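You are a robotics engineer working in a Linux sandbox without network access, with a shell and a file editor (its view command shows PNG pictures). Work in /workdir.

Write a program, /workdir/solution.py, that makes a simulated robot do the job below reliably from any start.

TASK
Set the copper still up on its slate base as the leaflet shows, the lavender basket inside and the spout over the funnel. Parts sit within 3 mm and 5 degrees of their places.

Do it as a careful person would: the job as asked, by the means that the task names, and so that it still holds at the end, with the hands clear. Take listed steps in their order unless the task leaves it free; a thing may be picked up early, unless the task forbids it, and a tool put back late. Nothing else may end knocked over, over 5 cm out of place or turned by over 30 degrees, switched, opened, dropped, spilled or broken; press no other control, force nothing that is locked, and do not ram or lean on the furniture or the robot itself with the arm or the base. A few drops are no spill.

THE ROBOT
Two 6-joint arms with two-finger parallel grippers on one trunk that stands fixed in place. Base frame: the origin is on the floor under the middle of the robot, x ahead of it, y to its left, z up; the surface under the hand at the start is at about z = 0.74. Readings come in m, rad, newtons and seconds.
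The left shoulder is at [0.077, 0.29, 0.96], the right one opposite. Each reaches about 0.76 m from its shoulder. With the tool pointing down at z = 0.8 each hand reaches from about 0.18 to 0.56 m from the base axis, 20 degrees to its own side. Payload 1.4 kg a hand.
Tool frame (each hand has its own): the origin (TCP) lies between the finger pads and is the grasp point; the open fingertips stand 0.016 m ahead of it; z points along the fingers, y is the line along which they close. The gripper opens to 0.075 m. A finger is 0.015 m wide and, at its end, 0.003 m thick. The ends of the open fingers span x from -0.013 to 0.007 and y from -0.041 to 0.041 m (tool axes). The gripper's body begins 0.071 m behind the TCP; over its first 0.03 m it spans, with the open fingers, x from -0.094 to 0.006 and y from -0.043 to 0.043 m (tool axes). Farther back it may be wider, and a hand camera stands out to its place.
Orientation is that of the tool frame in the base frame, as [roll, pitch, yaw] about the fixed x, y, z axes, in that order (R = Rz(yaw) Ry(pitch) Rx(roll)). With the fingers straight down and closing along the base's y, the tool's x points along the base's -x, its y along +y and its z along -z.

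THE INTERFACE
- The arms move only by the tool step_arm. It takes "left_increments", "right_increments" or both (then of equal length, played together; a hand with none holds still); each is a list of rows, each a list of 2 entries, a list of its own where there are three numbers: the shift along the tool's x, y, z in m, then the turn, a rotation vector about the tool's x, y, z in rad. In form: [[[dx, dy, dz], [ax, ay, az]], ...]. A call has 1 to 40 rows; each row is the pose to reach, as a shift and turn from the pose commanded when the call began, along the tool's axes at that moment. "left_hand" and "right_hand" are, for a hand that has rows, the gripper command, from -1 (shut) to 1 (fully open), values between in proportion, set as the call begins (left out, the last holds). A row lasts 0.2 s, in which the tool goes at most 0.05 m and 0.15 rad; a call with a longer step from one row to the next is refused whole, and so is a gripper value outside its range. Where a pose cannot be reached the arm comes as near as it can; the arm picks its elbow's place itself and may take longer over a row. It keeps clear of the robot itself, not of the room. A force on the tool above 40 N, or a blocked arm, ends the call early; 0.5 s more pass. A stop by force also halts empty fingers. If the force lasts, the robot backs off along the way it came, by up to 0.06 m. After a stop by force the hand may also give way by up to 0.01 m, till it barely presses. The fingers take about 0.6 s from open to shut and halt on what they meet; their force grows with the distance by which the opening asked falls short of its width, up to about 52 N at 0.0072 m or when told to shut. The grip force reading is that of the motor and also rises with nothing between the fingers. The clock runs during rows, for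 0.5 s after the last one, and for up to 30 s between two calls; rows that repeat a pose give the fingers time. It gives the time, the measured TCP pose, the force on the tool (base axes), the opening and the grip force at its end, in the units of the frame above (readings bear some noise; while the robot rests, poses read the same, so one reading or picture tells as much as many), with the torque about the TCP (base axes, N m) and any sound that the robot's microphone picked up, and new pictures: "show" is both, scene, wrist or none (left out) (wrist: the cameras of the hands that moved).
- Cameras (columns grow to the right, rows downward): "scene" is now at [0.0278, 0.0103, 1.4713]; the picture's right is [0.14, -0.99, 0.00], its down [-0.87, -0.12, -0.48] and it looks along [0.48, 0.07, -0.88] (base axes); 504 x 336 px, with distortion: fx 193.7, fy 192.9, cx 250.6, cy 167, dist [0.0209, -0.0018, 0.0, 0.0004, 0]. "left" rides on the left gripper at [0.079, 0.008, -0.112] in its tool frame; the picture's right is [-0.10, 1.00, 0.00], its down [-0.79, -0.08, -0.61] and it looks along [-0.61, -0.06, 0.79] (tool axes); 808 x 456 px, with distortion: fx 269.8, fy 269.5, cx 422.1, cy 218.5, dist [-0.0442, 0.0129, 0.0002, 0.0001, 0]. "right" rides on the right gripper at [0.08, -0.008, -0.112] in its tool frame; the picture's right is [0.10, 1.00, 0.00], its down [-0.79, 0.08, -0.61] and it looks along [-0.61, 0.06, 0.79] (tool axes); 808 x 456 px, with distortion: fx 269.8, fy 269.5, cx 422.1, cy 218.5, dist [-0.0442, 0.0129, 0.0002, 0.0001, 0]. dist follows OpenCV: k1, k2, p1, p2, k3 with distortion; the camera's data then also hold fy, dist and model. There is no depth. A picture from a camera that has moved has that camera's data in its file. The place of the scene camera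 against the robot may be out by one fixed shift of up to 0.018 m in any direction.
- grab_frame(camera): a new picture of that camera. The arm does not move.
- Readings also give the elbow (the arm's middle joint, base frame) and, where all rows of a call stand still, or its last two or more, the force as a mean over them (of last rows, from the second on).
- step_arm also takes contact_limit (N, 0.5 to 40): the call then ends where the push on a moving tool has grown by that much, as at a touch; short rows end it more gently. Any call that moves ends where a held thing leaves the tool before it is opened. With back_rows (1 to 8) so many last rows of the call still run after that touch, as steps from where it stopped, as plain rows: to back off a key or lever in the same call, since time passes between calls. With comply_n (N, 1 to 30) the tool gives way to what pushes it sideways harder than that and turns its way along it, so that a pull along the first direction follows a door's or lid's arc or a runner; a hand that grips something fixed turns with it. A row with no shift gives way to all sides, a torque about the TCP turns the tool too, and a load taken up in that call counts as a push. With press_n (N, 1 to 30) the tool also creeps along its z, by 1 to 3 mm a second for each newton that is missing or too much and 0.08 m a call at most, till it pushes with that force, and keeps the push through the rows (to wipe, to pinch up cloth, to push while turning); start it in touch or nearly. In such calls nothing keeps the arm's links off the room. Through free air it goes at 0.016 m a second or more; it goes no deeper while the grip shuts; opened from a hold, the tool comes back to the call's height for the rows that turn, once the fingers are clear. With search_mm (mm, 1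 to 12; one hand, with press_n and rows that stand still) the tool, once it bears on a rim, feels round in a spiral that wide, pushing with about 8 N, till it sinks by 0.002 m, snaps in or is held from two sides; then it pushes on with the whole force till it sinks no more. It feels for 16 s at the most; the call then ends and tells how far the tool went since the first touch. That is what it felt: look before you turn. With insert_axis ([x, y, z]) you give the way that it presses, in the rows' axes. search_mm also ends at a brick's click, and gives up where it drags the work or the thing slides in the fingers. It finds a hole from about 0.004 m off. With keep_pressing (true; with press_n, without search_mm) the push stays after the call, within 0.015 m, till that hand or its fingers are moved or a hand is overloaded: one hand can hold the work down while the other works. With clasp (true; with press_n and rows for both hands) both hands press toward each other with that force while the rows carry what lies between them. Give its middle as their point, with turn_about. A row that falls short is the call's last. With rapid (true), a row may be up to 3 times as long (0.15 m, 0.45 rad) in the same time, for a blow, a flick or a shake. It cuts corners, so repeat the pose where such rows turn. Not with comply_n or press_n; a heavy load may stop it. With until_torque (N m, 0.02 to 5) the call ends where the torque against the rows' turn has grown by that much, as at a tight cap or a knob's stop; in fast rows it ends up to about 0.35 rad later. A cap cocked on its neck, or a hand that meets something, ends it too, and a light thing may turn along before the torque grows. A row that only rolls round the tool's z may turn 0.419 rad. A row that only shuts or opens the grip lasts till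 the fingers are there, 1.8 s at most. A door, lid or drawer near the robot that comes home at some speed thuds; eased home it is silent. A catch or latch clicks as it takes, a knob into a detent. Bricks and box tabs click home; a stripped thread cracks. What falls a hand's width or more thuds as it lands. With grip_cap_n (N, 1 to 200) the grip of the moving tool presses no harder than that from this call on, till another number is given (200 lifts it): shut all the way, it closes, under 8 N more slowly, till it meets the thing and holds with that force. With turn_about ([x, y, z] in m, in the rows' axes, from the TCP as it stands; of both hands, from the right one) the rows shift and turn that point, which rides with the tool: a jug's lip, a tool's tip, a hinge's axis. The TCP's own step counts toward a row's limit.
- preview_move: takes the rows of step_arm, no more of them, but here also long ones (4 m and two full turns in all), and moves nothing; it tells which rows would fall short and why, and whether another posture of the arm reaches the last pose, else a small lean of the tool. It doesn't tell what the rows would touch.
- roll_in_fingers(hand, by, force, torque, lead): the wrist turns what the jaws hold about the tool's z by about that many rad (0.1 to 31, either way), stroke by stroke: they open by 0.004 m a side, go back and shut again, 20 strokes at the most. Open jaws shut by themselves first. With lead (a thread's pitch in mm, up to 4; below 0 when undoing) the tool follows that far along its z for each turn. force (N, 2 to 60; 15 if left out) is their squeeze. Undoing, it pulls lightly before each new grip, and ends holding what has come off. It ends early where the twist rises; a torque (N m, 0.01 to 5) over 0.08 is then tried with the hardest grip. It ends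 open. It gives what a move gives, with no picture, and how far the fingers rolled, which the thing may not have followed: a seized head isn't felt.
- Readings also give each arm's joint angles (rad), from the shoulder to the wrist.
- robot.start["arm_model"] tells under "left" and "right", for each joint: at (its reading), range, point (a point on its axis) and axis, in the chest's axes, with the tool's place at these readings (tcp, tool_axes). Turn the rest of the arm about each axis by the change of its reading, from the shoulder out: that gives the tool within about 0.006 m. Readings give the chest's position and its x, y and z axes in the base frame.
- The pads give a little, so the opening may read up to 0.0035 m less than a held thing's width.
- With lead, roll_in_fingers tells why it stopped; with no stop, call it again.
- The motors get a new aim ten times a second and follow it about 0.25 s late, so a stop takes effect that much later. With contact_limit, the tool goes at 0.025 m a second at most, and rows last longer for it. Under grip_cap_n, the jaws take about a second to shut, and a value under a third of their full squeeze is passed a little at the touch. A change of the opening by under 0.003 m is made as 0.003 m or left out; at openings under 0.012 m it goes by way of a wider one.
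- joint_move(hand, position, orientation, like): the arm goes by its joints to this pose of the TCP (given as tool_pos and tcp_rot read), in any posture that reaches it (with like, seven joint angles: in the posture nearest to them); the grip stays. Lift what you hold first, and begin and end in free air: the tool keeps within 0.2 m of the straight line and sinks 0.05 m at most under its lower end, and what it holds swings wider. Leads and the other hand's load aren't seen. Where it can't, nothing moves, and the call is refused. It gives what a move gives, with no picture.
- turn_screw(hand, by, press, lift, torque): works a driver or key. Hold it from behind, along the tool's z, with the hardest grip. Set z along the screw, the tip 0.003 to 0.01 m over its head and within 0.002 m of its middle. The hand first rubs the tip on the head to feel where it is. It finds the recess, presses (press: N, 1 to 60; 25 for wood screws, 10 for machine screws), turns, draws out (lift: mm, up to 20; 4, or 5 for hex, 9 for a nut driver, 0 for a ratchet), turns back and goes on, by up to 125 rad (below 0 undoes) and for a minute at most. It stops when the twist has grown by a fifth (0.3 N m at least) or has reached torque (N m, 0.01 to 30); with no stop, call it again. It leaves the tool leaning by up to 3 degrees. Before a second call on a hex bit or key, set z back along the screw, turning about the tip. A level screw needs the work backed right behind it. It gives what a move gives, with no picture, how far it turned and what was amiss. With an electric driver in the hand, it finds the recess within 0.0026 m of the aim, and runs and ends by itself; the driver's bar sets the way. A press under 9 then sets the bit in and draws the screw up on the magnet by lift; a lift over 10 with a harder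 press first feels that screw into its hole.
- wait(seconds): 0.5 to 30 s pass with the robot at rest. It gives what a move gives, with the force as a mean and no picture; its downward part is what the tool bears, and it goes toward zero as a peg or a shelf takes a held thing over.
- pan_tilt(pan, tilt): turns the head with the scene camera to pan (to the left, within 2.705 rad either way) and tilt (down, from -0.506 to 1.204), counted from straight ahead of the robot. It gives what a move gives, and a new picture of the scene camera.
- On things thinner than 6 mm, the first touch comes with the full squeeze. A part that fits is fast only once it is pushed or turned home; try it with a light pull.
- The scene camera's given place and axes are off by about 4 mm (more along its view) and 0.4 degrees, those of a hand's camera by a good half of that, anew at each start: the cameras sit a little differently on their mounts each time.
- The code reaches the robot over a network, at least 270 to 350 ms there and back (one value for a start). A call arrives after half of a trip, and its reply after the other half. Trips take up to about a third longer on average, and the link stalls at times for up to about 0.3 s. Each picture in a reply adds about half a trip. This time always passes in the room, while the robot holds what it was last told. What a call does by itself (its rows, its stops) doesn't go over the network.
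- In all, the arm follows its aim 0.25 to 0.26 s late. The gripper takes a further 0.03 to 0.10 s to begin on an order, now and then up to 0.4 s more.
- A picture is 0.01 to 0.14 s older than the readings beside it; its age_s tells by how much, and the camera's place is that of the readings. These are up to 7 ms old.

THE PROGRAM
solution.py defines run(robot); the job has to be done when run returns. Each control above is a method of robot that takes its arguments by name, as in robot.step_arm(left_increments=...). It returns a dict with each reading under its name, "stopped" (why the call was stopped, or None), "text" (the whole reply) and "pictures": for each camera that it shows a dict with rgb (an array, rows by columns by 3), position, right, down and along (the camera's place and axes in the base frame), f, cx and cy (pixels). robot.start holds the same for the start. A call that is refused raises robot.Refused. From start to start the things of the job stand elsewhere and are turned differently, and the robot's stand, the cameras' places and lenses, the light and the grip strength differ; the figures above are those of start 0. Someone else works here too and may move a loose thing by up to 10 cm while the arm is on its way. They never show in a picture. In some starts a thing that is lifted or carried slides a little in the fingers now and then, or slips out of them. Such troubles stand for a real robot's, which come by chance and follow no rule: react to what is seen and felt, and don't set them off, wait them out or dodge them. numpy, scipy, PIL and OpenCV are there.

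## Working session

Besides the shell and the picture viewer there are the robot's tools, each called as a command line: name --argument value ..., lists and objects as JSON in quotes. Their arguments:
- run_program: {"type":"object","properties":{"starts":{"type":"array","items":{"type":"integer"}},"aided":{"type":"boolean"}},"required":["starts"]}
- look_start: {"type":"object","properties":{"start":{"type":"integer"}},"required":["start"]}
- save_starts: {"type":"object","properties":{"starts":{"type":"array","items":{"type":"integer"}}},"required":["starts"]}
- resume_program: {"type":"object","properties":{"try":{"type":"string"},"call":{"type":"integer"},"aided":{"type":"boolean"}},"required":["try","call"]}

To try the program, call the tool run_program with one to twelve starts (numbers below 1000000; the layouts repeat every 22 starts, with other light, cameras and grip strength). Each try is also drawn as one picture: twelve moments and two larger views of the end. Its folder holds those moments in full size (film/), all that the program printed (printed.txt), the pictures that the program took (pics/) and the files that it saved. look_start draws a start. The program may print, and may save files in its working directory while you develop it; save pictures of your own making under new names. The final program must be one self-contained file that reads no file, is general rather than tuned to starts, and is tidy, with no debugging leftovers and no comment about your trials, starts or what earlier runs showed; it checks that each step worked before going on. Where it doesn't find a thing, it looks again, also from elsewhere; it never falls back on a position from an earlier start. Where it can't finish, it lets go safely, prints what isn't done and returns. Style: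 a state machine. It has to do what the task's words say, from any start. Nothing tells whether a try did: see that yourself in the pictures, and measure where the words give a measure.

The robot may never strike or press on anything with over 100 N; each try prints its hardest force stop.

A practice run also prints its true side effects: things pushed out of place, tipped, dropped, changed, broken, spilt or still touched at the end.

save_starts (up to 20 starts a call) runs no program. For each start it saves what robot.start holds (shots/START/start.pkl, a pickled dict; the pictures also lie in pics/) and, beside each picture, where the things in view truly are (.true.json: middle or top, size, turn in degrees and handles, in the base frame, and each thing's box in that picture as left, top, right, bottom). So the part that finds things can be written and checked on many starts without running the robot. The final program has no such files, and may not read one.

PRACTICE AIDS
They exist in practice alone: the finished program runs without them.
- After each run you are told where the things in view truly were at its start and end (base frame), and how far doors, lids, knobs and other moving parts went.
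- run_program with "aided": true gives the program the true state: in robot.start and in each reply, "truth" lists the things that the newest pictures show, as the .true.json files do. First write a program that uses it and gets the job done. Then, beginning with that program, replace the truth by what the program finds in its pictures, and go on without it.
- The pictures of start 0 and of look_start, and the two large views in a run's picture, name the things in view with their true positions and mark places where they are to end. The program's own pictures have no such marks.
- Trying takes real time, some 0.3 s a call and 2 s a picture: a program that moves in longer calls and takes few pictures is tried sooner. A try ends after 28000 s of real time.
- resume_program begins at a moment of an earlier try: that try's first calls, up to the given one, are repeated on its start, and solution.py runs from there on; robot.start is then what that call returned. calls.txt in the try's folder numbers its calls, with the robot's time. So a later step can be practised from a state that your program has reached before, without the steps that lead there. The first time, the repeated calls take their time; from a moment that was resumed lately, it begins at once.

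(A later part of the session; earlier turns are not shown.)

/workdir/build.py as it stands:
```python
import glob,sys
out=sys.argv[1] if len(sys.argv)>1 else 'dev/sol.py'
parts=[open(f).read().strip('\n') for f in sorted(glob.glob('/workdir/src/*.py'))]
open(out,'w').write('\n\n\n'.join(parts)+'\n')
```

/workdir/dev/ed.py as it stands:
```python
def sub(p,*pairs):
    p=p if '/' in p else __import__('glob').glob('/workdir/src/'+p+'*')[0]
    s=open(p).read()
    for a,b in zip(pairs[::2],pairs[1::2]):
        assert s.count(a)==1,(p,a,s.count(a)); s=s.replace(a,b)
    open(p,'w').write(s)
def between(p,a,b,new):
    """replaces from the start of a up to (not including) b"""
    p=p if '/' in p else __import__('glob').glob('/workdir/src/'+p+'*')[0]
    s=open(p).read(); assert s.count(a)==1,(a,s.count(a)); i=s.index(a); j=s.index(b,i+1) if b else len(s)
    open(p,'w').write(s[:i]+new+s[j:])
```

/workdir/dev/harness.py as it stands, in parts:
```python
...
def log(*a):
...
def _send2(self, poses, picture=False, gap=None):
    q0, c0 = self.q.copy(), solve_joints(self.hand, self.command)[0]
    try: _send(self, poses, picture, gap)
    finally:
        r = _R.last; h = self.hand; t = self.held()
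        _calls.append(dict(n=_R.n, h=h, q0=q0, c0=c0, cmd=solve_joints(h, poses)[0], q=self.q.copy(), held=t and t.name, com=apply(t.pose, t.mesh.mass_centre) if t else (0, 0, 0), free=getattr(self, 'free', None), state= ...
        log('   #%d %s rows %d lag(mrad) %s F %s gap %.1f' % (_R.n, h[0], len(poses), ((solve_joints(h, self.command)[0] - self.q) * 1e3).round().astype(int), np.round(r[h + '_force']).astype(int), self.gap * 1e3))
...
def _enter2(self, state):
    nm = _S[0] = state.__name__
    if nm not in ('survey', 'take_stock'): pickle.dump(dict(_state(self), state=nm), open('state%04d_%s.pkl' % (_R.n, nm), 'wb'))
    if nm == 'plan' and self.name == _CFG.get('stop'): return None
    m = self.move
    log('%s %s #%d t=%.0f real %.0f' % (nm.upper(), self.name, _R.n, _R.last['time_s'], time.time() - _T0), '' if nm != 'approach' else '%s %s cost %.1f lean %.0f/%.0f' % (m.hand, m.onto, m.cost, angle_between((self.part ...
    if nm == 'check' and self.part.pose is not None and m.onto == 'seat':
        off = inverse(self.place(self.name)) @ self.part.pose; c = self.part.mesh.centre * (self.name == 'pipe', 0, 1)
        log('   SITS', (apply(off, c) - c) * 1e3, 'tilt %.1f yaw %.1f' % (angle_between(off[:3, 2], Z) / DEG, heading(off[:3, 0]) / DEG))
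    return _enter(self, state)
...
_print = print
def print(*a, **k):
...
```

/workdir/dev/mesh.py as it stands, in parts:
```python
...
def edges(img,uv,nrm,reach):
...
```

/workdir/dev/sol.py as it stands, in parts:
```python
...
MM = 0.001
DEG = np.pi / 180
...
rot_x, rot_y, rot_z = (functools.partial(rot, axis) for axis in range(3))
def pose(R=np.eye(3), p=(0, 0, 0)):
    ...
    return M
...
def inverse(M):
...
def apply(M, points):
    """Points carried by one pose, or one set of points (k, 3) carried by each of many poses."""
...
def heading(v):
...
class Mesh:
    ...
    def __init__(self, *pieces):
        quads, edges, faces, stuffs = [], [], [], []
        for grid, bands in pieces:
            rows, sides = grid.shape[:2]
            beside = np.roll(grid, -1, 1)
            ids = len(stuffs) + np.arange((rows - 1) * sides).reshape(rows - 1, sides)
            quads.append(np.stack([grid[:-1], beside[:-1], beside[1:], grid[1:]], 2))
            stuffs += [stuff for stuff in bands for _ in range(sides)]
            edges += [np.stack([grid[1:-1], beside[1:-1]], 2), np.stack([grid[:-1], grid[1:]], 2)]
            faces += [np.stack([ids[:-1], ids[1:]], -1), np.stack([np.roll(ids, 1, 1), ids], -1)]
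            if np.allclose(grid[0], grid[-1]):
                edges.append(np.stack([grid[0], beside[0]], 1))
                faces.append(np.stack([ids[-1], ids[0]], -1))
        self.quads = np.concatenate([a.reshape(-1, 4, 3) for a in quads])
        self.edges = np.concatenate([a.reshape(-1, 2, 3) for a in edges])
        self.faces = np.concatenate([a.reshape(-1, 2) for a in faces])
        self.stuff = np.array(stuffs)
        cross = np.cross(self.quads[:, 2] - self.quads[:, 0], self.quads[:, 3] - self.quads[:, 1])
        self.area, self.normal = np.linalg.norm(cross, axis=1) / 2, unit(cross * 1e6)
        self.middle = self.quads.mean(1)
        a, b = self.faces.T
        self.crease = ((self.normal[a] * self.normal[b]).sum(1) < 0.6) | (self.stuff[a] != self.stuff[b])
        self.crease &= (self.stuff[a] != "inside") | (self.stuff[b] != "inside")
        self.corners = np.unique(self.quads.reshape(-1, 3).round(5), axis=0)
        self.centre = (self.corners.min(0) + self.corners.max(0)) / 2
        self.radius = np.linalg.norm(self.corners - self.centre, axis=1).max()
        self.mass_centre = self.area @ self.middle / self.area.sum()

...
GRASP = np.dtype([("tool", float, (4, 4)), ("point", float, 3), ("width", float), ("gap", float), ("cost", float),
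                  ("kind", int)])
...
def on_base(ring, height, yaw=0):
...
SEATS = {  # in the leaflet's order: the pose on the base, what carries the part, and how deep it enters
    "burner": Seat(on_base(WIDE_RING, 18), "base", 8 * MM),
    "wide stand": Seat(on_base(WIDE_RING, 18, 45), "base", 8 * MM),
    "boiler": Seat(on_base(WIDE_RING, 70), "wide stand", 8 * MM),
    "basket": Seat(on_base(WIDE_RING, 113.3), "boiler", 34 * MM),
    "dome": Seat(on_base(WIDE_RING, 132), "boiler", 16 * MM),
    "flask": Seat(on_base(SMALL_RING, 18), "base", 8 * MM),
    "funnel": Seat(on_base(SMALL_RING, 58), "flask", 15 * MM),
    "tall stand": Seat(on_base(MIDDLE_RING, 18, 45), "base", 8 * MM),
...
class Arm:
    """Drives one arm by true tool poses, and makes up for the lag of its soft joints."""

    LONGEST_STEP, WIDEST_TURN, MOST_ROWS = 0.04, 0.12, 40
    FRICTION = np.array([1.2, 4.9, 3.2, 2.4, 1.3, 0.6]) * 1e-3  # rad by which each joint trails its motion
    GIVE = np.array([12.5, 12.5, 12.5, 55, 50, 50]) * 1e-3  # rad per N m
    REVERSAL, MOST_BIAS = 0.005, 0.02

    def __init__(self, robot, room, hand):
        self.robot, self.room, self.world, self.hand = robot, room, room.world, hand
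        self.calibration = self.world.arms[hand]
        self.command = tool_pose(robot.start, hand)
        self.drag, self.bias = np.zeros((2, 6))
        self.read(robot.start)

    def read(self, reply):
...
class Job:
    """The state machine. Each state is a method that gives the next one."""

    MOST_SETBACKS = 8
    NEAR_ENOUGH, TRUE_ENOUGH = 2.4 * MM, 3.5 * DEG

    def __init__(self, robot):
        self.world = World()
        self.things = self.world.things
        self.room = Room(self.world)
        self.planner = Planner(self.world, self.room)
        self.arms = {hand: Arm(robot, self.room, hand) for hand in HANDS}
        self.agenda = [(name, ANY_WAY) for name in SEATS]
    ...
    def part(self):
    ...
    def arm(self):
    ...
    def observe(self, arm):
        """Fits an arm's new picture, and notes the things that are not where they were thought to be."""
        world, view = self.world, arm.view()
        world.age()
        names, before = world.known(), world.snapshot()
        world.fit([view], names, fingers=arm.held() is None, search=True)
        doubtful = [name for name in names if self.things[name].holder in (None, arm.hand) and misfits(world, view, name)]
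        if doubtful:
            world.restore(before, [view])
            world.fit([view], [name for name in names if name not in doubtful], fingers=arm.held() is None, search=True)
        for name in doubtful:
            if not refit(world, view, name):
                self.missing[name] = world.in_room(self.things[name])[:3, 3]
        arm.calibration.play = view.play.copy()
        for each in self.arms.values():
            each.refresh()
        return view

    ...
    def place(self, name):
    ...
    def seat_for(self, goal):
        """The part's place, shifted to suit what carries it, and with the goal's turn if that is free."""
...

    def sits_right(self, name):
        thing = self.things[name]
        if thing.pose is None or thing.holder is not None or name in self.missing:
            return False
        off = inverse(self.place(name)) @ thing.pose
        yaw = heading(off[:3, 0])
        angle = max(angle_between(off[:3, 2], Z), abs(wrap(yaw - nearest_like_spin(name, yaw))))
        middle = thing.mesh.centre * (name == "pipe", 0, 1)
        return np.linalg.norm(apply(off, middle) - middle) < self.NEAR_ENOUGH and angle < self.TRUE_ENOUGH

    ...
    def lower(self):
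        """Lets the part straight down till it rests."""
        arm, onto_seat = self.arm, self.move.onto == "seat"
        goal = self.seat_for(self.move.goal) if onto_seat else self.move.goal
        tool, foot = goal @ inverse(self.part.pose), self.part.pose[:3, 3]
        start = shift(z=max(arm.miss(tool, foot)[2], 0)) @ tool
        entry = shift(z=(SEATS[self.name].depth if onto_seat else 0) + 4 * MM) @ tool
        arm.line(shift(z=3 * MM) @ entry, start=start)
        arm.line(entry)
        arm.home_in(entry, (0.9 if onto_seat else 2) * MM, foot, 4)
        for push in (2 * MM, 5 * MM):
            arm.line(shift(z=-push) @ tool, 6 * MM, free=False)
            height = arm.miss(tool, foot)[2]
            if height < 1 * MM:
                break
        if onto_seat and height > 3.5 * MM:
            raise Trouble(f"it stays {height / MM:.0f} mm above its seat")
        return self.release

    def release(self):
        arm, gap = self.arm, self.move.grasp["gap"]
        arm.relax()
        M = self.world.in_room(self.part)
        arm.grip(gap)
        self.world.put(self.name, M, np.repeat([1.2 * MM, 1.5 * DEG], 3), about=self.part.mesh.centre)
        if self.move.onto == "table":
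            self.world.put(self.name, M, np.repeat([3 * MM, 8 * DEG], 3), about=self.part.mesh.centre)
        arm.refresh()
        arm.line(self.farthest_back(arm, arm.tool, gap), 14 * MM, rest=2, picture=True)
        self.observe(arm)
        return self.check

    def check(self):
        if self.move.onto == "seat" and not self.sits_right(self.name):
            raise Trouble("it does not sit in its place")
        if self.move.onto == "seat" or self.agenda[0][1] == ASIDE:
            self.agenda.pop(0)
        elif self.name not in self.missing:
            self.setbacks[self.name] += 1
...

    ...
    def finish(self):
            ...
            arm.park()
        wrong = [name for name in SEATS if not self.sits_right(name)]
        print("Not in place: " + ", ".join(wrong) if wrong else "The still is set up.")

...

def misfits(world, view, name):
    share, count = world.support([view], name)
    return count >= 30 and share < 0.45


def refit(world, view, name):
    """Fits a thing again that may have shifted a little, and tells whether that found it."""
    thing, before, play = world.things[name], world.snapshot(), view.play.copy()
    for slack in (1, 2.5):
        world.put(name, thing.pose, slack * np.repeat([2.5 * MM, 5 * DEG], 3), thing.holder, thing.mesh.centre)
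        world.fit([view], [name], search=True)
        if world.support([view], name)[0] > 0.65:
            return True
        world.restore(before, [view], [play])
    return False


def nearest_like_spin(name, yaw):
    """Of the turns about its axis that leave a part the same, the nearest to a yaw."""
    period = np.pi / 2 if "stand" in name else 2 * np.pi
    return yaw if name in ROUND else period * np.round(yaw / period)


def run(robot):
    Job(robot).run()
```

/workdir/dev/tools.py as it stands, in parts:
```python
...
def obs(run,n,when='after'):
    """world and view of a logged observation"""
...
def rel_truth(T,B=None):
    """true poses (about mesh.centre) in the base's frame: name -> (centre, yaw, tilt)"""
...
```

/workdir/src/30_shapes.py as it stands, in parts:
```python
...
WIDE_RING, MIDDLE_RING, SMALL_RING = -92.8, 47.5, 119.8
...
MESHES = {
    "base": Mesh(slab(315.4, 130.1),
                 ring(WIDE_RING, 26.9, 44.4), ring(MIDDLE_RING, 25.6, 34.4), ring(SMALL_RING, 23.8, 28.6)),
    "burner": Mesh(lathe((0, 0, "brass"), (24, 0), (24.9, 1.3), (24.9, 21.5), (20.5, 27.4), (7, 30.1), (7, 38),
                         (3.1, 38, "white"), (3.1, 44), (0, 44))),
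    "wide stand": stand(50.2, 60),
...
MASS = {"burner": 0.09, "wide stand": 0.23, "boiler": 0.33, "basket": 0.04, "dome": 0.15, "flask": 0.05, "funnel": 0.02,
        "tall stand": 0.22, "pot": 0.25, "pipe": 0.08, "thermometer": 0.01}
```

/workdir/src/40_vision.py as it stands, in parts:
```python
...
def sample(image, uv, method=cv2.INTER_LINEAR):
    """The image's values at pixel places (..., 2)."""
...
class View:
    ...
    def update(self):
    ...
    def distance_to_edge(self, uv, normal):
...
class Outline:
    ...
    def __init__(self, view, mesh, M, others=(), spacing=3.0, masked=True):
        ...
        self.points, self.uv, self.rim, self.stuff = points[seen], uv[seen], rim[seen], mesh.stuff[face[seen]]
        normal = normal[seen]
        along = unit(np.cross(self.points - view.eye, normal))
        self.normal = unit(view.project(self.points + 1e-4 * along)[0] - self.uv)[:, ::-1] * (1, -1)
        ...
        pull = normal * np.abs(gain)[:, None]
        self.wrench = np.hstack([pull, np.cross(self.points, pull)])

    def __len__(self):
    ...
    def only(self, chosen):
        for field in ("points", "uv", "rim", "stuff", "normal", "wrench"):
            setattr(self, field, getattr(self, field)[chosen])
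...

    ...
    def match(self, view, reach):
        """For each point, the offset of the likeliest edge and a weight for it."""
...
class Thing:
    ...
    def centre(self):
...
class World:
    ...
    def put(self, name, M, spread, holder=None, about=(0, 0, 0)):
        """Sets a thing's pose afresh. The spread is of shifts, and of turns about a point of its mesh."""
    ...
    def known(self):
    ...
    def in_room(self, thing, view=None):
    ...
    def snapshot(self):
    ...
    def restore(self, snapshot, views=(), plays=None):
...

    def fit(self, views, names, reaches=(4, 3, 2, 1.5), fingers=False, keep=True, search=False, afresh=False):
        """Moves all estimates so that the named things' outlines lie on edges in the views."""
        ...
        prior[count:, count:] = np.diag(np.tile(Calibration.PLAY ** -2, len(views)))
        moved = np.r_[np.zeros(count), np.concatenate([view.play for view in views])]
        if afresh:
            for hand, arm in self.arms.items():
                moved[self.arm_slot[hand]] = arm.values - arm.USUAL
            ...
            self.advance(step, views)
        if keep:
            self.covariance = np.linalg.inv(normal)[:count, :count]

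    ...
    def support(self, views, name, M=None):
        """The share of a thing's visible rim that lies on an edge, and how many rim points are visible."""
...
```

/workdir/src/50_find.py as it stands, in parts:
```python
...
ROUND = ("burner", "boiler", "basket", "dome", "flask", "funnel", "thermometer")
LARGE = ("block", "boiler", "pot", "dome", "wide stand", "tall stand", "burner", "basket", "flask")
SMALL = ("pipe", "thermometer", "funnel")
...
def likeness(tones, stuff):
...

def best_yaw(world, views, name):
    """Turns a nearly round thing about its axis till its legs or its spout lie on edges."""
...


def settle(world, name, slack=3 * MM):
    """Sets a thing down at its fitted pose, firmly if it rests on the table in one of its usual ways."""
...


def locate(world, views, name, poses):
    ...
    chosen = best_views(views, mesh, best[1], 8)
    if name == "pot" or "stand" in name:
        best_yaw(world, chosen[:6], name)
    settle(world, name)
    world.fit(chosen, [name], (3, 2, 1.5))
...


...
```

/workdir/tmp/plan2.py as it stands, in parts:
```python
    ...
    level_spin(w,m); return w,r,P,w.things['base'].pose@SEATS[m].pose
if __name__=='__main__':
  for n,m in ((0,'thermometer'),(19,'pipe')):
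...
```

```bash
cd /workdir && cat > tmp/e.py <<'E'
from ed import *
sub('20','quads, edges, faces, stuffs = [], [], [], []','quads, edges, faces, stuffs, turned = [], [], [], [], []',
'''            stuffs += [stuff for stuff in bands for _ in range(sides)]
''','''            stuffs += [stuff for stuff in bands for _ in range(sides)]
            turned += [sides > 8 and np.ptp(np.linalg.norm(grid[..., :2], axis=2), axis=1).max() < 1e-6] * ids.size
''','        self.stuff = np.array(stuffs)\n','        self.stuff, self.round = np.array(stuffs), np.array(turned)\n')
sub('40','''        normal = normal[seen]
''','''        normal, self.round = normal[seen], mesh.round[face[seen]]
''','''        self.wrench = np.hstack([pull, np.cross(self.points, pull)])
''','''        facet_moment = self.round * (np.cross(self.points - M[:3, 3], pull) @ M[:3, 2])
        self.wrench = np.hstack([pull, np.cross(self.points, pull) - np.outer(facet_moment, M[:3, 2])])
''','("points", "uv", "rim", "stuff", "normal", "wrench")','("points", "uv", "rim", "round", "stuff", "normal", "wrench")',
'''        moved = np.r_[np.zeros(count), np.concatenate([view.play for view in views])]
        if afresh:
''','''        moved = np.zeros(size)
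        if afresh:
            moved[count:] = np.concatenate([view.play for view in views])
''', 'fingers=False, keep=True, search','fingers=False, search','''        if keep:
            self.covariance = np''','''        self.covariance = np''')
between('50','def best_yaw','def settle','''def best_spin(world, views, name, spins):
    """Of some turns of a nearly round thing about its axis, the one that puts its legs or its spout on edges."""
    thing, merits = world.things[name], np.zeros(len(spins))
    for k, view in itertools.product(range(len(spins)), views):
        outline = world.outline(view, name, world.in_room(thing, view) @ pose(rot_z(spins[k])))
        if len(outline.only(~outline.round)):
            tones = sample(view.tones, outline.uv - 1.5 * outline.normal)
            merits[k] += (1 / (1 + (view.distance_to_edge(outline.uv, outline.normal) / 1.5) ** 2) - 0.4).sum()
            merits[k] += (likeness(tones, outline.stuff[0]) - 0.2).sum()
    return spins[merits.argmax()] if merits.max() > 3 else 0.0


''')
sub('50','''    if name == "pot" or "stand" in name:
        best_yaw(world, chosen[:6], name)
''','''    if name in NEARLY_ROUND:
        spin = best_spin(world, chosen[:6], name, np.arange(0, 360 if name == "pot" else 90, 3) * DEG)
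        world.things[name].pose = best[1] @ pose(rot_z(spin))
''','LARGE = (','NEARLY_ROUND = ("wide stand", "tall stand", "pot")\nLARGE = (')
s=open('/workdir/src/50_find.py').read()
s+='''

def misfits(world, view, name):
    share, count = world.support([view], name)
    return count >= 30 and share < 0.5


def refit(world, view, name):
    """Fits one thing by itself, with ever more slack while it fits poorly. Tells whether it was found."""
    thing, before, play = world.things[name], world.snapshot(), view.play.copy()
    best = (-1.0,)
    for slack in (0, 1, 2.5):
        world.restore(before, [view], [play])
        if slack:
            world.put(name, thing.pose, slack * np.repeat([2.2 * MM, 4 * DEG], 3), thing.holder, thing.mesh.centre)
        world.fit([view], [name], search=True)
        if name in NEARLY_ROUND:
            spin = best_spin(world, [view], name, np.arange(-18, 19, 1.5) * DEG)
            if abs(spin) > 2 * DEG:
                spread = [0.7 * MM] * 3 + [0.7 * DEG, 0.7 * DEG, 2 * DEG]
                world.put(name, thing.pose @ pose(rot_z(spin)), spread, thing.holder, thing.mesh.centre)
                world.fit([view], [name], (2, 1.5))
        share, count = world.support([view], name)
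        if count < 30 and not slack:
            return True
        merit = share * min(1, count / 30) - 0.07 * (slack > 0)
        if merit > best[0]:
            best = merit, world.snapshot(), view.play.copy()
        if best[0] > 0.8:
            break
    found = best[0] > 0.52
    world.restore(best[1] if found else before, [view], [best[2] if found else play])
    return found
'''
open('/workdir/src/50_find.py','w').write(s)
between('80','def misfits','def nearest_like_spin','')
between('80','        names, before = world.known(), world.snapshot()','            if not refit','''        before, doubtful = world.snapshot(), {self.name} & set(world.known())
        for _ in range(2):
            world.restore(before, [view])
            sure = [name for name in world.known() if name not in doubtful]
            world.fit([view], sure, fingers=arm.held() is None, search=True)
            wrong = {name for name in sure if self.things[name].holder is None and misfits(world, view, name)}
            doubtful |= wrong
            if not wrong:
                break
        for name in sorted(doubtful):
''')
sub('80','''        self.world.put(self.name, M, np.repeat([1.2 * MM, 1.5 * DEG], 3), about=self.part.mesh.centre)
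        if self.move.onto == "table":
            self.world.put(self.name, M, np.repeat([3 * MM, 8 * DEG], 3), about=self.part.mesh.centre)
''','''        if self.move.onto == "seat":
            tip = (2.5 if self.name == "funnel" else 0.5) * DEG
            seated = pose(rot_z(heading(M[:3, 0])), (self.seat_for(M)[:3, 3] + (*M[:2, 3], self.place(self.name)[2, 3])) / 2)
            self.world.put(self.name, seated, [1.1 * MM, 1.1 * MM, 0.5 * MM, tip, tip, 1.5 * DEG])
        else:
            self.world.put(self.name, M, np.repeat([2 * MM, 3 * DEG], 3), about=self.part.mesh.centre)
''','(2 * MM, 5 * MM):','(0.8 * MM, 4 * MM):','height < 1 * MM','height < 1.8 * MM',
'height > 3.5 * MM','height > min(0.6 * SEATS[self.name].depth, 7 * MM)')
sub('65','on_base(SMALL_RING, 58), "flask", 15 * MM','on_base(SMALL_RING, 59.6), "flask", 14.4 * MM')
between('30','MASS =',None,'''MASS = {"burner": 0.07, "wide stand": 0.19, "boiler": 0.33, "basket": 0.07, "dome": 0.12, "flask": 0.045, "funnel": 0.02,
        "tall stand": 0.19, "pot": 0.26, "pipe": 0.1, "thermometer": 0.02}
''')
sub('70','[1.2, 4.9, 3.2, 2.4, 1.3, 0.6]','[1.7, 5.6, 3.2, 2.6, 2.2, 3.0]','0.005, 0.02','0.006, 0.02')
E
./py tmp/e.py; python build.py
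cat > dev/replay.py <<'E'
from tools import *
np.set_printoptions(precision=1,suppress=True,linewidth=250)
class A:
    def __init__(s,w,v): s.w,s.v,s.hand,s.calibration=w,v,v.hand,w.arms[v.hand]
    def view(s): return s.v
    def held(s): return next((t for t in s.w.things.values() if t.holder==s.hand),None)
def replay(run,n):
    w,v=obs(run,n,'before'); j=Job.__new__(Job); j.world,j.things,j.missing,j.arms=w,w.things,{},{}; j.agenda=[(v.o['name'],0)]
    a=A(w,v); t=a.held()
    if t: w.arms[a.hand].payload=((6,MASS[t.name],apply(t.pose,t.mesh.mass_centre)),); v.update()
    t0=time.time(); j.observe(a); dt=time.time()-t0; w.tools[v.hand]=v.tool
    k=v.o['name']; s=''
    if 'base' in v.o['truth'] and k in v.o['truth'] and w.things[k].pose is not None:
        T=rel_truth(v.o['truth'])[k]; M=inverse(w.things['base'].pose)@w.in_room(w.things[k]); per=90 if 'stand' in k else 360
        s='err %s'%(apply(M,MESHES[k].centre)*1e3-T[0])+('' if k in ROUND else ' yaw %.1f'%((heading(M[:3,0])/DEG-(45 if 'stand' in k else 0)-T[1]+per/2)%per-per/2))
    print(n,k,'%.2f/%d'%w.support([v],k) if w.things[k].pose is not None else '',s,list(j.missing) or '','%.1fs'%dt)
    return w,v
if __name__=='__main__':
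    for n in sys.argv[2:]: replay(sys.argv[1],int(n))
E
./py dev/replay.py 011 44 51 82 94 131 134 135 141 148 157 160 178 185 189 201 238 249 250 256 262 263 264 268 275 298
```

```text
44 wide stand 0.88/558 err [ 0.9 -0.3  0.7] yaw 0.2  0.6s
51 wide stand 0.88/381 err [-0.2 -0.  -0.1] yaw -0.3  0.5s
82 dome 0.10/167 err [-83.  -38.8   0.8] ['dome'] 0.5s
94 dome 0.95/172 err [-1.8 -0.1  1.3]  0.4s
131 flask 0.94/82 err [0.8 0.4 2. ]  0.3s
134 flask 0.98/83 err [1.  0.2 2.1]  0.4s
135 flask 0.99/109 err [0.9 0.2 1.9]  0.4s
141 flask 0.97/93 err [ 0.5 -0.   1.5]  0.3s
148 flask 0.98/93 err [ 1.1 -0.3  1.6]  0.4s
157 flask 1.00/84 err [1.4 0.  1.7]  0.4s
160 flask 0.96/81 err [3.  2.5 1.6]  0.3s
178 funnel 0.73/84 err [-0.4  0.   0.9]  0.5s
185 funnel 0.99/71 err [ 0.1 -0.3  1.2]  0.4s
189 funnel 0.99/101 err [0.4 0.1 0.1]  0.3s
201 funnel 0.95/77 err [0.1 0.9 0.9]  0.3s
238 tall stand 0.93/465 err [-0.4 -0.7  0.7] yaw 0.1  0.9s
249 tall stand 0.87/329 err [-0.7 -0.5  0.5] yaw -0.5  0.5s
250 pot 0.89/195 err [-0.5  0.   1.1] yaw -1.6  0.3s
256 pot 0.85/261 err [0.  0.3 1.4] yaw -1.2  0.2s
262 pot 0.86/198 err [ 0.4 -0.   0.6] yaw -0.2  0.2s
263 pot 0.96/212 err [0.3 0.2 0.6] yaw -0.0  0.3s
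264 pot 0.94/269 err [0.8 0.1 0.3] yaw -0.2  0.4s
268 pot 0.95/276 err [-0.7  0.1  1.4] yaw 2.0  0.5s
275 pot 0.95/209 err [ 1.  -0.6  1.2] yaw 0.8  0.5s
298 pipe 0.90/138 err [ 2.1 -1.5  3. ] yaw -0.6  0.2s
```

```bash
cd /workdir && cat > tmp/e.py <<'E'
from ed import *
sub('80','''    def sits_right(self, name):''','''    def sits_right(self, name, grace=0.0):''',
'''< self.NEAR_ENOUGH and angle < self.TRUE_ENOUGH''','''< self.NEAR_ENOUGH * (1 + grace) and angle < self.TRUE_ENOUGH * (1 + grace)''',
'2.4 * MM, 3.5 * DEG','2.2 * MM, 3.2 * DEG',
'''not self.sits_right(self.name):
            raise''','''not self.sits_right(self.name, 0.12 * self.setbacks[self.name]):
            raise''','if not self.sits_right(name)]','if not self.sits_right(name, 0.4)]')
sub('/workdir/dev/harness.py','''    finally:
        pickle.dump(_calls''','''        if 'truth' in _R.start:
            _R.pan_tilt(pan=0.0, tilt=1.0); T = _R.truth; b = T['base']; Mb = inverse(pose(rot_z(b['yaw'] * DEG), (*b['centre'][:2], .74))); s = []; bad = []
            for k in SEATS:
                if k not in T: continue
                c = MESHES[k].centre.copy(); c[2] = {'flask': .028, 'boiler': .038, 'dome': .041, 'basket': .029}.get(k, c[2]); per = 90 if 'stand' in k else 360
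                yaw = 0 if k in ROUND else (T[k]['yaw'] - b['yaw'] + per / 2) % per - per / 2
                e = (apply(Mb, np.array(T[k]['centre'])) - SEATS[k].pose[:3, 3] - rot_z(yaw * DEG) @ c) * 1e3
                s.append('%s(%.0f,%.0f,%.0f|%.0f,%d)' % (k[:4], *e, yaw, T[k]['tilt']))
                if np.linalg.norm(e) > 2.6 or abs(yaw) > 3 or T[k]['tilt'] > 3: bad.append(s[-1])
            log('TRUE', *s); _print('TRUE over 2.6mm/3deg:', *bad)
    finally:
        pickle.dump(_calls''')
E
./py tmp/e.py; ./mk
cat > lg <<'E'
#!/bin/bash
# ./lg RUN [from to] : condensed log
f=$(ls -d /workdir/runs/$1*/ | head -1)log.txt
if [ -z "$2" ]; then grep -v "rows\|miss \[" $f | grep -v "^PLAN\|^GRASP\|^LIFT\|^CARRY\|^LOWER\|^RELEASE\|^CHECK" | sed 's/ play.*missing//; s/ \[\] / /; s/ real [0-9]*//; s/ [0-9.]*s$//' | awk '/^APPROACH/{printf "\n"} {gsub(/^ +/,""); gsub(/OBS /,""); printf "%s; ",$0}'; echo
else awk -v a=$2 -v b=$3 '{if(match($0,/#[0-9]+/)) n=substr($0,RSTART+1,RLENGTH-1)+0} n>=a&&n<=b' $f | cut -c1-170; fi
E
chmod +x lg
```

```text
{}
```

run_program --starts '[0,1,2,3]' --aided true

```text
start 0: the program ran to its end; ended at 506 s after 194 calls; force stops 0; side effects: none; picture: runs/012_start0/film.png
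truly, at the start (base frame, m): slate still base middle [0.45, 0.047, 0.753], turned 171.0 degrees; spirit burner middle [0.36, 0.202, 0.762], turned 77.0 degrees; wide iron stand middle [0.415, 0.466, 0.77], turned 68.0 degrees; copper boiler middle [0.576, 0.381, 0.778], turned -153.0 degrees; lavender basket middle [0.36, 0.326, 0.769], turned -141.0 degrees; onion dome middle [0.488, 0.221, 0.781], turned -79.0 degrees; small glass flask middle [0.4, -0.231, 0.768], turned 108.0 degrees; enamel funnel middle [0.31, -0.106, 0.763], turned -88.0 degrees; tall iron stand middle [0.315, -0.215, 0.785], turned -92.0 degrees; cooling pot middle [0.626, -0.247, 0.785], turned 143.0 degrees; swan neck pipe middle [0.51, -0.101, 0.786], turned -178.0 degrees; thermometer middle [0.463, -0.171, 0.749], turned -91.0 degrees; drilled oak block middle [0.442, -0.103, 0.762], turned -178.0 degrees
truly, at the end (base frame, m): slate still base middle [0.45, 0.047, 0.753], turned 171.0 degrees; spirit burner middle [0.542, 0.031, 0.78], turned 72.0 degrees; wide iron stand middle [0.541, 0.032, 0.788], turned -10.0 degrees; copper boiler middle [0.542, 0.032, 0.848], turned 167.0 degrees; onion dome middle [0.541, 0.032, 0.913], turned -90.0 degrees; small glass flask middle [0.332, 0.068, 0.786], turned 158.0 degrees; enamel funnel middle [0.332, 0.067, 0.817], turned -69.0 degrees; tall iron stand middle [0.402, 0.056, 0.803], turned -100.0 degrees; cooling pot middle [0.386, 0.06, 0.885], turned 171.0 degrees; swan neck pipe middle [0.472, 0.045, 0.956], turned 170.0 degrees; thermometer middle [0.541, 0.033, 1.012], turned 110.0 degrees; address label middle [0.36, 0.61, 0.815], turned -90.0 degrees; label feeder middle [0.386, 0.61, 0.777], turned -90.0 degrees; drilled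 oak block middle [0.442, -0.103, 0.762], turned -178.0 degrees
truly, parts that move: brown carton right bottom flap turns from 90 (shut) to 0 (open) degrees: -0 at the start, -0 to -0 on the way, -0 at the end; brown carton right top flap turns from 90 (shut) to 0 (open) degrees: -0 at the start, -0 to -0 on the way, -0 at the end; brown carton back bottom flap turns from 90 (shut) to 0 (open) degrees: 0 at the start, 0 to 0 on the way, 0 at the end
#193 The still is set up.
TRUE over 2.6mm/3deg: pot(1,-3,0|0,0)

start 1: the program crashed; ended at 150 s after 32 calls; force stops 0; side effects: none; picture: runs/012_start1/film.png
truly, at the start (base frame, m): slate still base middle [0.349, -0.001, 0.753], turned 117.0 degrees; spirit burner middle [0.304, 0.238, 0.762], turned -112.0 degrees; wide iron stand middle [0.367, 0.354, 0.77], turned 86.0 degrees; copper boiler middle [0.585, 0.331, 0.778], turned 120.0 degrees; lavender basket middle [0.444, 0.218, 0.769], turned -2.0 degrees; onion dome middle [0.542, 0.178, 0.781], turned -86.0 degrees; small glass flask middle [0.362, -0.314, 0.768], turned 178.0 degrees; enamel funnel middle [0.238, -0.253, 0.757], turned 169.0 degrees; tall iron stand middle [0.266, -0.352, 0.785], turned -89.0 degrees; cooling pot middle [0.486, -0.338, 0.785], turned 3.0 degrees; swan neck pipe middle [0.485, -0.222, 0.786], turned 180.0 degrees; thermometer middle [0.458, -0.261, 0.749], turned 79.0 degrees; drilled oak block middle [0.418, -0.222, 0.762], turned -180.0 degrees
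truly, at the end (base frame, m): slate still base middle [0.349, -0.001, 0.753], turned 117.0 degrees; spirit burner middle [0.304, 0.238, 0.762], turned -112.0 degrees; wide iron stand middle [0.367, 0.354, 0.77], turned 86.0 degrees; copper boiler middle [0.585, 0.331, 0.778], turned 120.0 degrees; lavender basket middle [0.444, 0.218, 0.769], turned -2.0 degrees; onion dome middle [0.542, 0.178, 0.781], turned -86.0 degrees; small glass flask middle [0.362, -0.314, 0.768], turned 178.0 degrees; enamel funnel middle [0.238, -0.253, 0.757], turned 169.0 degrees; tall iron stand middle [0.266, -0.352, 0.785], turned -89.0 degrees; cooling pot middle [0.486, -0.338, 0.785], turned 3.0 degrees; swan neck pipe middle [0.485, -0.222, 0.786], turned 180.0 degrees; thermometer middle [0.458, -0.261, 0.749], turned 79.0 degrees; address label middle [0.31, 0.51, 0.815], turned -90.0 degrees; label feeder middle [0.336, 0.51, 0.777], turned -90.0 degrees; brown carton right top flap middle [0.458, 0.7, 0.744], turned to -0.0 degrees (shut 90.0, open 0.0); brown carton back top flap middle [0.462, 0.735, 0.751], turned to 0.0 degrees (shut 90.0, open 0.0)
truly, parts that move: brown carton right top flap turns from 90 (shut) to 0 (open) degrees: -0 at the start, -0 to -0 on the way, -0 at the end; brown carton right bottom flap turns from 90 (shut) to 0 (open) degrees: -0 at the start, -0 to -0 on the way, -0 at the end; brown carton right wall turns from 90 (shut) to 0 (open) degrees: 2 at the start, 2 to 2 on the way, 2 at the end; brown carton back top flap turns from 90 (shut) to 0 (open) degrees: 0 at the start, 0 to 0 on the way, 0 at the end
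#32 burner: the thermometer is nowhere to be seen
Traceback (most recent call last):
  File "solution.py", line 2213, in run
    while state is not None: state = job.enter(state)
                                     ~~~~~~~~~^^^^^^^
  File "solution.py", line 2191, in _enter2
    if nm not in ('survey', 'take_stock'): pickle.dump(dict(_state(self), state=nm), open('state%04d_%s.pkl' % (_R.n, nm), 'wb'))
                                           ~~~~~~~~~~~^^^^^^^^^^^^^^^^^^^^^^^^^^^^^^^^^^^^^^^^^^^^^^^^^^^^^^^^^^^^^^^^^^^^^^^^^^^
_pickle.PicklingError: Can't pickle <class '<run_path>.Volume'>: import of module '<run_path>' failed

During handling of the above exception, another exception occurred:

Traceback (most recent call last):
  File "solution.py", line 2225, in run
    pickle.dump(_calls, open('calls.pkl', 'wb')); pickle.dump(dict(_state(job), state='end'), open('end.pkl', 'wb')); log('END real %.0f' % (time.time() - _T0))
                                                  ~~~~~~~~~~~^^^^^^^^^^^^^^^^^^^^^^^^^^^^^^^^^^^^^^^^^^^^^^^^^^^^^^^
_pickle.PicklingError: Can't pickle <class '<run_path>.Volume'>: import of module '<run_path>' failed

start 2: the program ran to its end; ended at 500 s after 192 calls; force stops 0; side effects: none; picture: runs/012_start2/film.png
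truly, at the start (base frame, m): slate still base middle [0.461, 0.097, 0.753], turned 176.0 degrees; spirit burner middle [0.431, 0.246, 0.762], turned 106.0 degrees; wide iron stand middle [0.344, 0.465, 0.77], turned 113.0 degrees; copper boiler middle [0.569, 0.44, 0.778], turned 174.0 degrees; lavender basket middle [0.406, 0.339, 0.769], turned -51.0 degrees; onion dome middle [0.555, 0.286, 0.781], turned -48.0 degrees; small glass flask middle [0.489, -0.21, 0.768], turned -86.0 degrees; enamel funnel middle [0.293, -0.068, 0.757], turned -118.0 degrees; tall iron stand middle [0.364, -0.168, 0.785], turned -91.0 degrees; cooling pot middle [0.601, -0.166, 0.785], turned -15.0 degrees; swan neck pipe middle [0.538, -0.053, 0.786], turned -177.0 degrees; thermometer middle [0.277, -0.217, 0.749], turned 17.0 degrees; address label middle [0.36, 0.66, 0.815], turned -90.0 degrees; drilled oak block middle [0.471, -0.057, 0.762], turned -177.0 degrees; label feeder middle [0.386, 0.66, 0.777], turned -90.0 degrees; brown carton right bottom flap middle [0.338, 0.85, 0.744], turned to -0.0 degrees (shut 90.0, open 0.0)
truly, at the end (base frame, m): slate still base middle [0.461, 0.097, 0.753], turned 176.0 degrees; spirit burner middle [0.554, 0.09, 0.78], turned 89.0 degrees; wide iron stand middle [0.554, 0.091, 0.788], turned 86.0 degrees; copper boiler middle [0.555, 0.09, 0.848], turned 142.0 degrees; onion dome middle [0.554, 0.089, 0.913], turned -70.0 degrees; small glass flask middle [0.342, 0.105, 0.786], turned -74.0 degrees; enamel funnel middle [0.342, 0.105, 0.817], turned -90.0 degrees; tall iron stand middle [0.37, -0.171, 0.785], turned -89.0 degrees; cooling pot middle [0.601, -0.166, 0.785], turned -15.0 degrees; swan neck pipe middle [0.538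, -0.053, 0.786], turned -177.0 degrees; thermometer middle [0.277, -0.217, 0.749], turned 17.0 degrees; drilled oak block middle [0.471, -0.057, 0.762], turned -177.0 degrees; address label middle [0.36, 0.66, 0.815], turned -90.0 degrees; label feeder middle [0.386, 0.66, 0.777], turned -90.0 degrees
truly, parts that move: brown carton right bottom flap turns from 90 (shut) to 0 (open) degrees: -0 at the start, -0 to -0 on the way, -0 at the end; brown carton right top flap turns from 90 (shut) to 0 (open) degrees: -0 at the start, -0 to -0 on the way, -0 at the end
#63 basket: things are not as they were
#127 tall stand: the fingers met something
#135 tall stand: the fingers met something
#143 tall stand: the fingers met something
#151 tall stand: the fingers met something
#159 tall stand: the fingers met something
#167 tall stand: the fingers met something
#175 tall stand: the fingers met something
#183 tall stand: the fingers met something
#191 tall stand: the fingers met something
#191 Not done: tall stand, pot, pipe, thermometer
TRUE over 2.6mm/3deg: tall(25,274,-18|5,0) pot(-189,249,-100|169,0) pipe(-64,136,-170|7,0) ther(254,326,-263|0,96)

start 3: the program ran to its end; ended at 848 s after 208 calls; force stops 0; side effects: none; picture: runs/012_start3/film.png
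truly, at the start (base frame, m): slate still base middle [0.369, 0.082, 0.753], turned -90.0 degrees; spirit burner middle [0.226, 0.191, 0.762], turned -162.0 degrees; wide iron stand middle [0.323, 0.45, 0.77], turned 80.0 degrees; copper boiler middle [0.485, 0.519, 0.778], turned 14.0 degrees; lavender basket middle [0.46, 0.325, 0.769], turned 145.0 degrees; onion dome middle [0.339, 0.32, 0.781], turned 103.0 degrees; small glass flask middle [0.374, -0.258, 0.768], turned -1.0 degrees; enamel funnel middle [0.235, 0.109, 0.757], turned 126.0 degrees; tall iron stand middle [0.211, -0.245, 0.785], turned -75.0 degrees; cooling pot middle [0.486, -0.233, 0.785], turned -148.0 degrees; swan neck pipe middle [0.435, -0.122, 0.786], turned 180.0 degrees; thermometer middle [0.307, -0.191, 0.749], turned -81.0 degrees; drilled oak block middle [0.368, -0.122, 0.762], turned -180.0 degrees; leaflet middle [0.673, 0.108, 0.873], turned -89.0 degrees
truly, at the end (base frame, m): slate still base middle [0.369, 0.082, 0.753], turned -90.0 degrees; spirit burner middle [0.369, 0.174, 0.78], turned -156.0 degrees; wide iron stand middle [0.368, 0.175, 0.788], turned 0.0 degrees; copper boiler middle [0.369, 0.174, 0.848], turned -32.0 degrees; lavender basket middle [0.344, 0.713, 0.767], turned -158.0 degrees; onion dome middle [0.339, 0.32, 0.781], turned 103.0 degrees; small glass flask middle [0.374, -0.258, 0.768], turned -1.0 degrees; enamel funnel middle [0.235, 0.109, 0.757], turned 126.0 degrees; tall iron stand middle [0.211, -0.245, 0.785], turned -75.0 degrees; cooling pot middle [0.486, -0.233, 0.785], turned -148.0 degrees; swan neck pipe middle [0.435, -0.122, 0.786], turned 180.0 degrees; thermometer middle [0.307, -0.191, 0.749], turned -81.0 degrees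; label feeder middle [0.286, 0.61, 0.777], turned -90.0 degrees; address label middle [0.26, 0.61, 0.815], turned -90.0 degrees; drilled oak block middle [0.368, -0.122, 0.762], turned -180.0 degrees; brown carton right top flap middle [0.408, 0.8, 0.744], turned to -0.0 degrees (shut 90.0, open 0.0)
truly, parts that move: brown carton right bottom flap turns from 90 (shut) to 0 (open) degrees: -0 at the start, -0 to -0 on the way, -0 at the end; brown carton right top flap turns from 90 (shut) to 0 (open) degrees: -0 at the start, -0 to -0 on the way, -0 at the end; brown carton right wall turns from 90 (shut) to 0 (open) degrees: 2 at the start, 2 to 2 on the way, 2 at the end; brown carton back wall turns from 90 (shut) to 0 (open) degrees: 178 at the start, 178 to 178 on the way, 178 at the end
#22 burner: things are not as they were
#40 burner: it does not sit in its place
#87 basket: the left arm was stopped: stopped in row 9 (left hand): the held thing left the tool; the commanded pose is now the measured one
#102 basket: the basket is nowhere to be seen
#117 basket: the basket is nowhere to be seen
#132 basket: the basket is nowhere to be seen
#147 basket: the basket is nowhere to be seen
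#162 basket: the basket is nowhere to be seen
#177 basket: the basket is nowhere to be seen
#192 basket: the basket is nowhere to be seen
#207 basket: the basket is nowhere to be seen
#207 Not done: basket, dome, flask, funnel, tall stand, pot, pipe, thermometer
TRUE over 2.6mm/3deg: bask(-538,-25,-115|0,83) dome(-145,-30,-132|0,0) flas(220,5,-18|0,0) funn(-147,-134,-60|0,0) tall(279,-158,-18|15,0) pot(258,132,-100|-58,0) pipe(297,136,-170|-90,0) ther(366,-62,-263|0,96)
```

```bash
cd /workdir; ls runs | tail -4; grep -h "^TRUE\|^END" runs/012*/log.txt
```

```text
012_start0
012_start1
012_start2
012_start3
TRUE burn(-1,1,0|0,0) wide(1,1,0|-1,0) boil(-0,0,-0|0,0) bask(1,1,-0|0,0) dome(1,1,0|0,0) flas(0,-2,0|0,0) funn(-0,-1,0|0,0) tall(1,-1,0|-1,0) pot(1,-3,0|0,0) pipe(1,-0,-0|-1,0) ther(1,-0,0|0,0)
END real 629
TRUE burn(-0,0,0|0,0) wide(-0,-1,0|0,0) boil(-1,0,-0|0,0) bask(-1,0,-0|0,0) dome(-1,1,0|0,0) flas(-1,0,0|0,0) funn(-1,0,0|0,0) tall(25,274,-18|5,0) pot(-189,249,-100|169,0) pipe(-64,136,-170|7,0) ther(254,326,-263|0,96)
END real 585
TRUE burn(1,0,0|0,0) wide(-0,-1,0|0,0) boil(1,0,-0|0,0) bask(-538,-25,-115|0,83) dome(-145,-30,-132|0,0) flas(220,5,-18|0,0) funn(-147,-134,-60|0,0) tall(279,-158,-18|15,0) pot(258,132,-100|-58,0) pipe(297,136,-170|-90,0) ther(366,-62,-263|0,96)
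END real 913
```

```bash
cd /workdir && ./lg 012_start3 19 41 | grep -v rows; ./lg 012_start3 80 90; ./lg 012_start2 120 136
```

```text
TAKE_STOCK burner #20 t=69 real 110 
PLAN burner #20 t=69 real 122 
APPROACH burner #20 t=69 real 124 left seat cost 1.3 lean 0/0
   OBS #21 burne 0.92/78 d0.0 play [ 0.2  0.1  0.5  0.4  0.4 -0.7] missing [] 0.5s
      miss [-1.6  0.2 -0.4] 0.1deg
   OBS #22 burne 0.01/106 d0.0 play [ 0.5  0.1  0.4  0.2 -0.2 -0.8] missing ['burner'] 0.7s
!! burner: things are not as they were
RECOVER burner #22 t=103 real 147 
PLAN burner #24 t=106 real 149 
   OBS #25  play [ 1.1 -0.5  0.2 -1.2  0.2  0.2] missing ['burner'] 0.6s
   OBS #26  play [-1.2  0.4 -0.2 -1.5 -0.1  0. ] missing ['burner'] 0.4s
APPROACH burner #26 t=115 real 158 left seat cost 1.3 lean 0/0
   OBS #27 burne 0.97/77 d0.2|block 0.33/15 d0.1 play [ 0.4  0.1  0.3 -0.1  0.3 -0.3] missing [] 0.5s
      miss [-2.6 -0.4 -0.7] 0.4deg
   OBS #28 burne 0.94/107 d0.1 play [ 0.7  0.4 -0.  -0.1  0.6  0.3] missing [] 0.5s
GRASP burner #28 t=122 real 165 
      miss [-1.   1.1  0.6] 0.4deg
      miss [-1.4  0.2 -0.9] 0.4deg
      miss [0.3 0.1 0. ] 0.1deg
LIFT burner #32 t=129 real 171 
      miss [ 1.2 -0.2  0.6] 0.2deg
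CARRY burner #33 t=130 real 173 
   OBS #34 burne 0.99/98 d0.8 play [ 0.4 -0.  -0.   0.2 -0.4 -0.3] missing [] 0.4s
LOWER burner #34 t=134 real 178 
      miss [0.1 1.  0.2] 0.1deg
      miss [-0.   0.3  0.5] 0.2deg
      miss [-0.2 -0.8  1.5] 0.1deg
RELEASE burner #37 t=138 real 183 
      miss [ 1.  -0.8  0.1] 0.1deg
   OBS #40 burne 0.82/78 d3.1 play [ 0.1  0.2  0.2 -0.1 -0.4 -0.1] missing [] 0.8s
CHECK burner #40 t=144 real 190 
   SITS [-1.2 -0.7  2.9] tilt 4.2 yaw 90.0
!! burner: it does not sit in its place
RECOVER burner #40 t=144 real 190 
   #80 l rows 1 lag(mrad) [ 1  1 -1  0  1 -1] F [ 0 -1  1] gap 74.5
   #81 l rows 11 lag(mrad) [ 6 -2 -2  0  3  9] F [ 0  0 -1] gap 74.5
      miss [-0.6 -0.8  1.3] 0.2deg
   OBS #81 boile 0.91/242 d0.4 play [-0.4  0.   0.1  0.2 -0.8  0.5] missing [] 0.5s
CHECK boiler #81 t=240 real 300 
   SITS [ 0.2 -0.9  0.2] tilt 0.1 yaw 44.9
PLAN basket #81 t=240 real 300 
APPROACH basket #81 t=240 real 301 left seat cost 0.9 lean 0/0
   #82 l rows 7 lag(mrad) [ 6  5  1 -4 -1  0] F [-2  0 -2] gap 32.0
   OBS #82 baske 0.95/92 d0.1 play [-0.2 -0.  -0.1 -0.4  0.5 -0.1] missing [] 0.4s
   #83 l rows 7 lag(mrad) [ 2  9 -3  0 -3  0] F [0 0 1] gap 32.0
      miss [-1.3  0.  -0.5] 0.1deg
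   OBS #83 baske 0.95/121 d0.0 play [-0.7 -0.  -0.1 -0.3  0.4  0.1] missing [] 0.5s
GRASP basket #83 t=246 real 307 
   #84 l rows 5 lag(mrad) [ 0  8 -2  1 -3 -1] F [1 0 1] gap 32.0
      miss [-0.2  0.6 -0.1] 0.1deg
   #85 l rows 1 lag(mrad) [ 1  7 -1 -2  1  0] F [1 0 1] gap 12.6
LIFT basket #85 t=250 real 311 
   #86 l rows 5 lag(mrad) [ -1  -6 -14  11   0   0] F [-3 -2 -1] gap 12.6
      miss [-0.2  0.8 -0.8] 0.2deg
CARRY basket #86 t=252 real 314 
   #87 l rows 15 lag(mrad) [0 0 0 0 0 0] F [0 0 0] gap 0.0
!! basket: the left arm was stopped: stopped in row 9 (left hand): the held thing left the tool; the commanded pose is now the measured one
RECOVER basket #87 t=255 real 318 
   #88 l rows 1 lag(mrad) [0 0 0 0 0 0] F [1 0 0] gap 0.0
   #89 l rows 1 lag(mrad) [-1  0  0  0  0 -1] F [ 0  1 -1] gap 32.0
PLAN basket #89 t=258 real 320 
   #90 l rows 29 lag(mrad) [ 3 -5  6 -6  5  2] F [2 1 0] gap 32.0
   OBS #90  play [ 0.3  0.1 -0.1 -0.2  0.2  0.2] missing ['basket'] 0.5s
   #120 l rows 1 lag(mrad) [ 0  1  0  0  0 -2] F [0 0 0] gap 58.2
   #121 l rows 11 lag(mrad) [-3 -4 -6  4 -4 -4] F [1 0 0] gap 58.2
      miss [-0.4  0.1 -0.1] 0.1deg
   OBS #121 funne 0.99/69 d0.5 play [ 0.5 -0.   0.   0.6  0.8 -0. ] missing [] 0.7s
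CHECK funnel #121 t=347 real 437 
   SITS [-0.2 -0.7  0.3] tilt 0.3 yaw -149.8
PLAN tall stand #121 t=347 real 437 
APPROACH tall stand #121 t=347 real 437 right seat cost 1.6 lean 20/20
   #122 l rows 12 lag(mrad) [-2  6 -8  5  5  2] F [-1 -1 -2] gap 58.2
   #123 r rows 7 lag(mrad) [  0 -14 -32  49   3  -6] F [ 0 -1  0] gap 21.8
   OBS #123 tall  0.93/379 d0.1 play [-0.5  0.   0.3  0.2 -0.2  0.1] missing [] 0.9s
   #124 r rows 6 lag(mrad) [ -3 -22 -24  56  -1  -9] F [1 2 0] gap 21.8
      miss [ 3.   2.  -9.2] 0.6deg
   OBS #124 funne 0.58/26 d0.3|tall  0.94/463 d0.1 play [ 0.5 -0.1  0.5  0.6 -1.  -0.4] missing [] 0.8s
GRASP tall stand #124 t=357 real 447 
   #125 r rows 6 lag(mrad) [ -6 -29 -20  53  -6  -8] F [1 0 0] gap 21.8
      miss [ 3.5  1.1 -7.7] 0.7deg
   #126 r rows 2 lag(mrad) [ -3 -34 -21  55  -2  -5] F [-3 -1  0] gap 21.8
      miss [ 5.5  1.8 -2.9] 1.2deg
   #127 r rows 2 lag(mrad) [ -3 -35 -21  55   1  -1] F [ 0  0 -1] gap 21.8
      miss [ 5.6  1.9 -2.8] 1.2deg
!! tall stand: the fingers met something
RECOVER tall stand #127 t=363 real 450 
   #128 r rows 1 lag(mrad) [ -1 -29 -15  51  -1   0] F [-1  0  1] gap 21.8
   #129 r rows 1 lag(mrad) [ -1 -28 -16  51  -1   0] F [ 0 -1  1] gap 21.8
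   #130 r rows 6 lag(mrad) [ -1 -35 -25  62   1   0] F [ 0 -1  0] gap 21.8
      miss [  1.3   0.9 -12.8] 0.3deg
   OBS #130 tall  0.92/493 d0.1 play [-0.6  0.1  0.6  0.3 -0.6 -0.4] missing [] 0.8s
PLAN tall stand #130 t=367 real 453 
APPROACH tall stand #130 t=367 real 454 right seat cost 1.7 lean 20/20
   #131 r rows 7 lag(mrad) [  2 -14 -46  63   2  -2] F [ 0 -1 -1] gap 21.8
   OBS #131 tall  0.93/375 d0.1 play [-0.6 -0.1  0.   0.1 -0.3  0.2] missing [] 0.9s
   #132 r rows 7 lag(mrad) [ -4 -22 -24  55  -3  -5] F [1 0 0] gap 21.8
      miss [  2.2   1.6 -10.2] 0.4deg
   OBS #132 tall  0.92/464 d0.1 play [-0.3 -0.2  0.4  0.3 -0.5  0.1] missing [] 0.9s
GRASP tall stand #132 t=374 real 462 
   #133 r rows 6 lag(mrad) [ -6 -27 -18  54  -6  -6] F [0 0 1] gap 21.8
      miss [ 4.6  2.1 -6.7] 0.9deg
   #134 r rows 2 lag(mrad) [ -6 -38 -24  61  -7  -5] F [ 0  0 -1] gap 21.8
      miss [ 4.9  1.6 -4.9] 1.1deg
   #135 r rows 2 lag(mrad) [ -8 -36 -22  55  -8  -6] F [ 0  0 -1] gap 21.8
      miss [ 5.2  2.1 -3.4] 1.1deg
!! tall stand: the fingers met something
RECOVER tall stand #135 t=380 real 466 
   #136 r rows 1 lag(mrad) [  0 -28 -16  54  -1  -1] F [-1  0  3] gap 21.8
```

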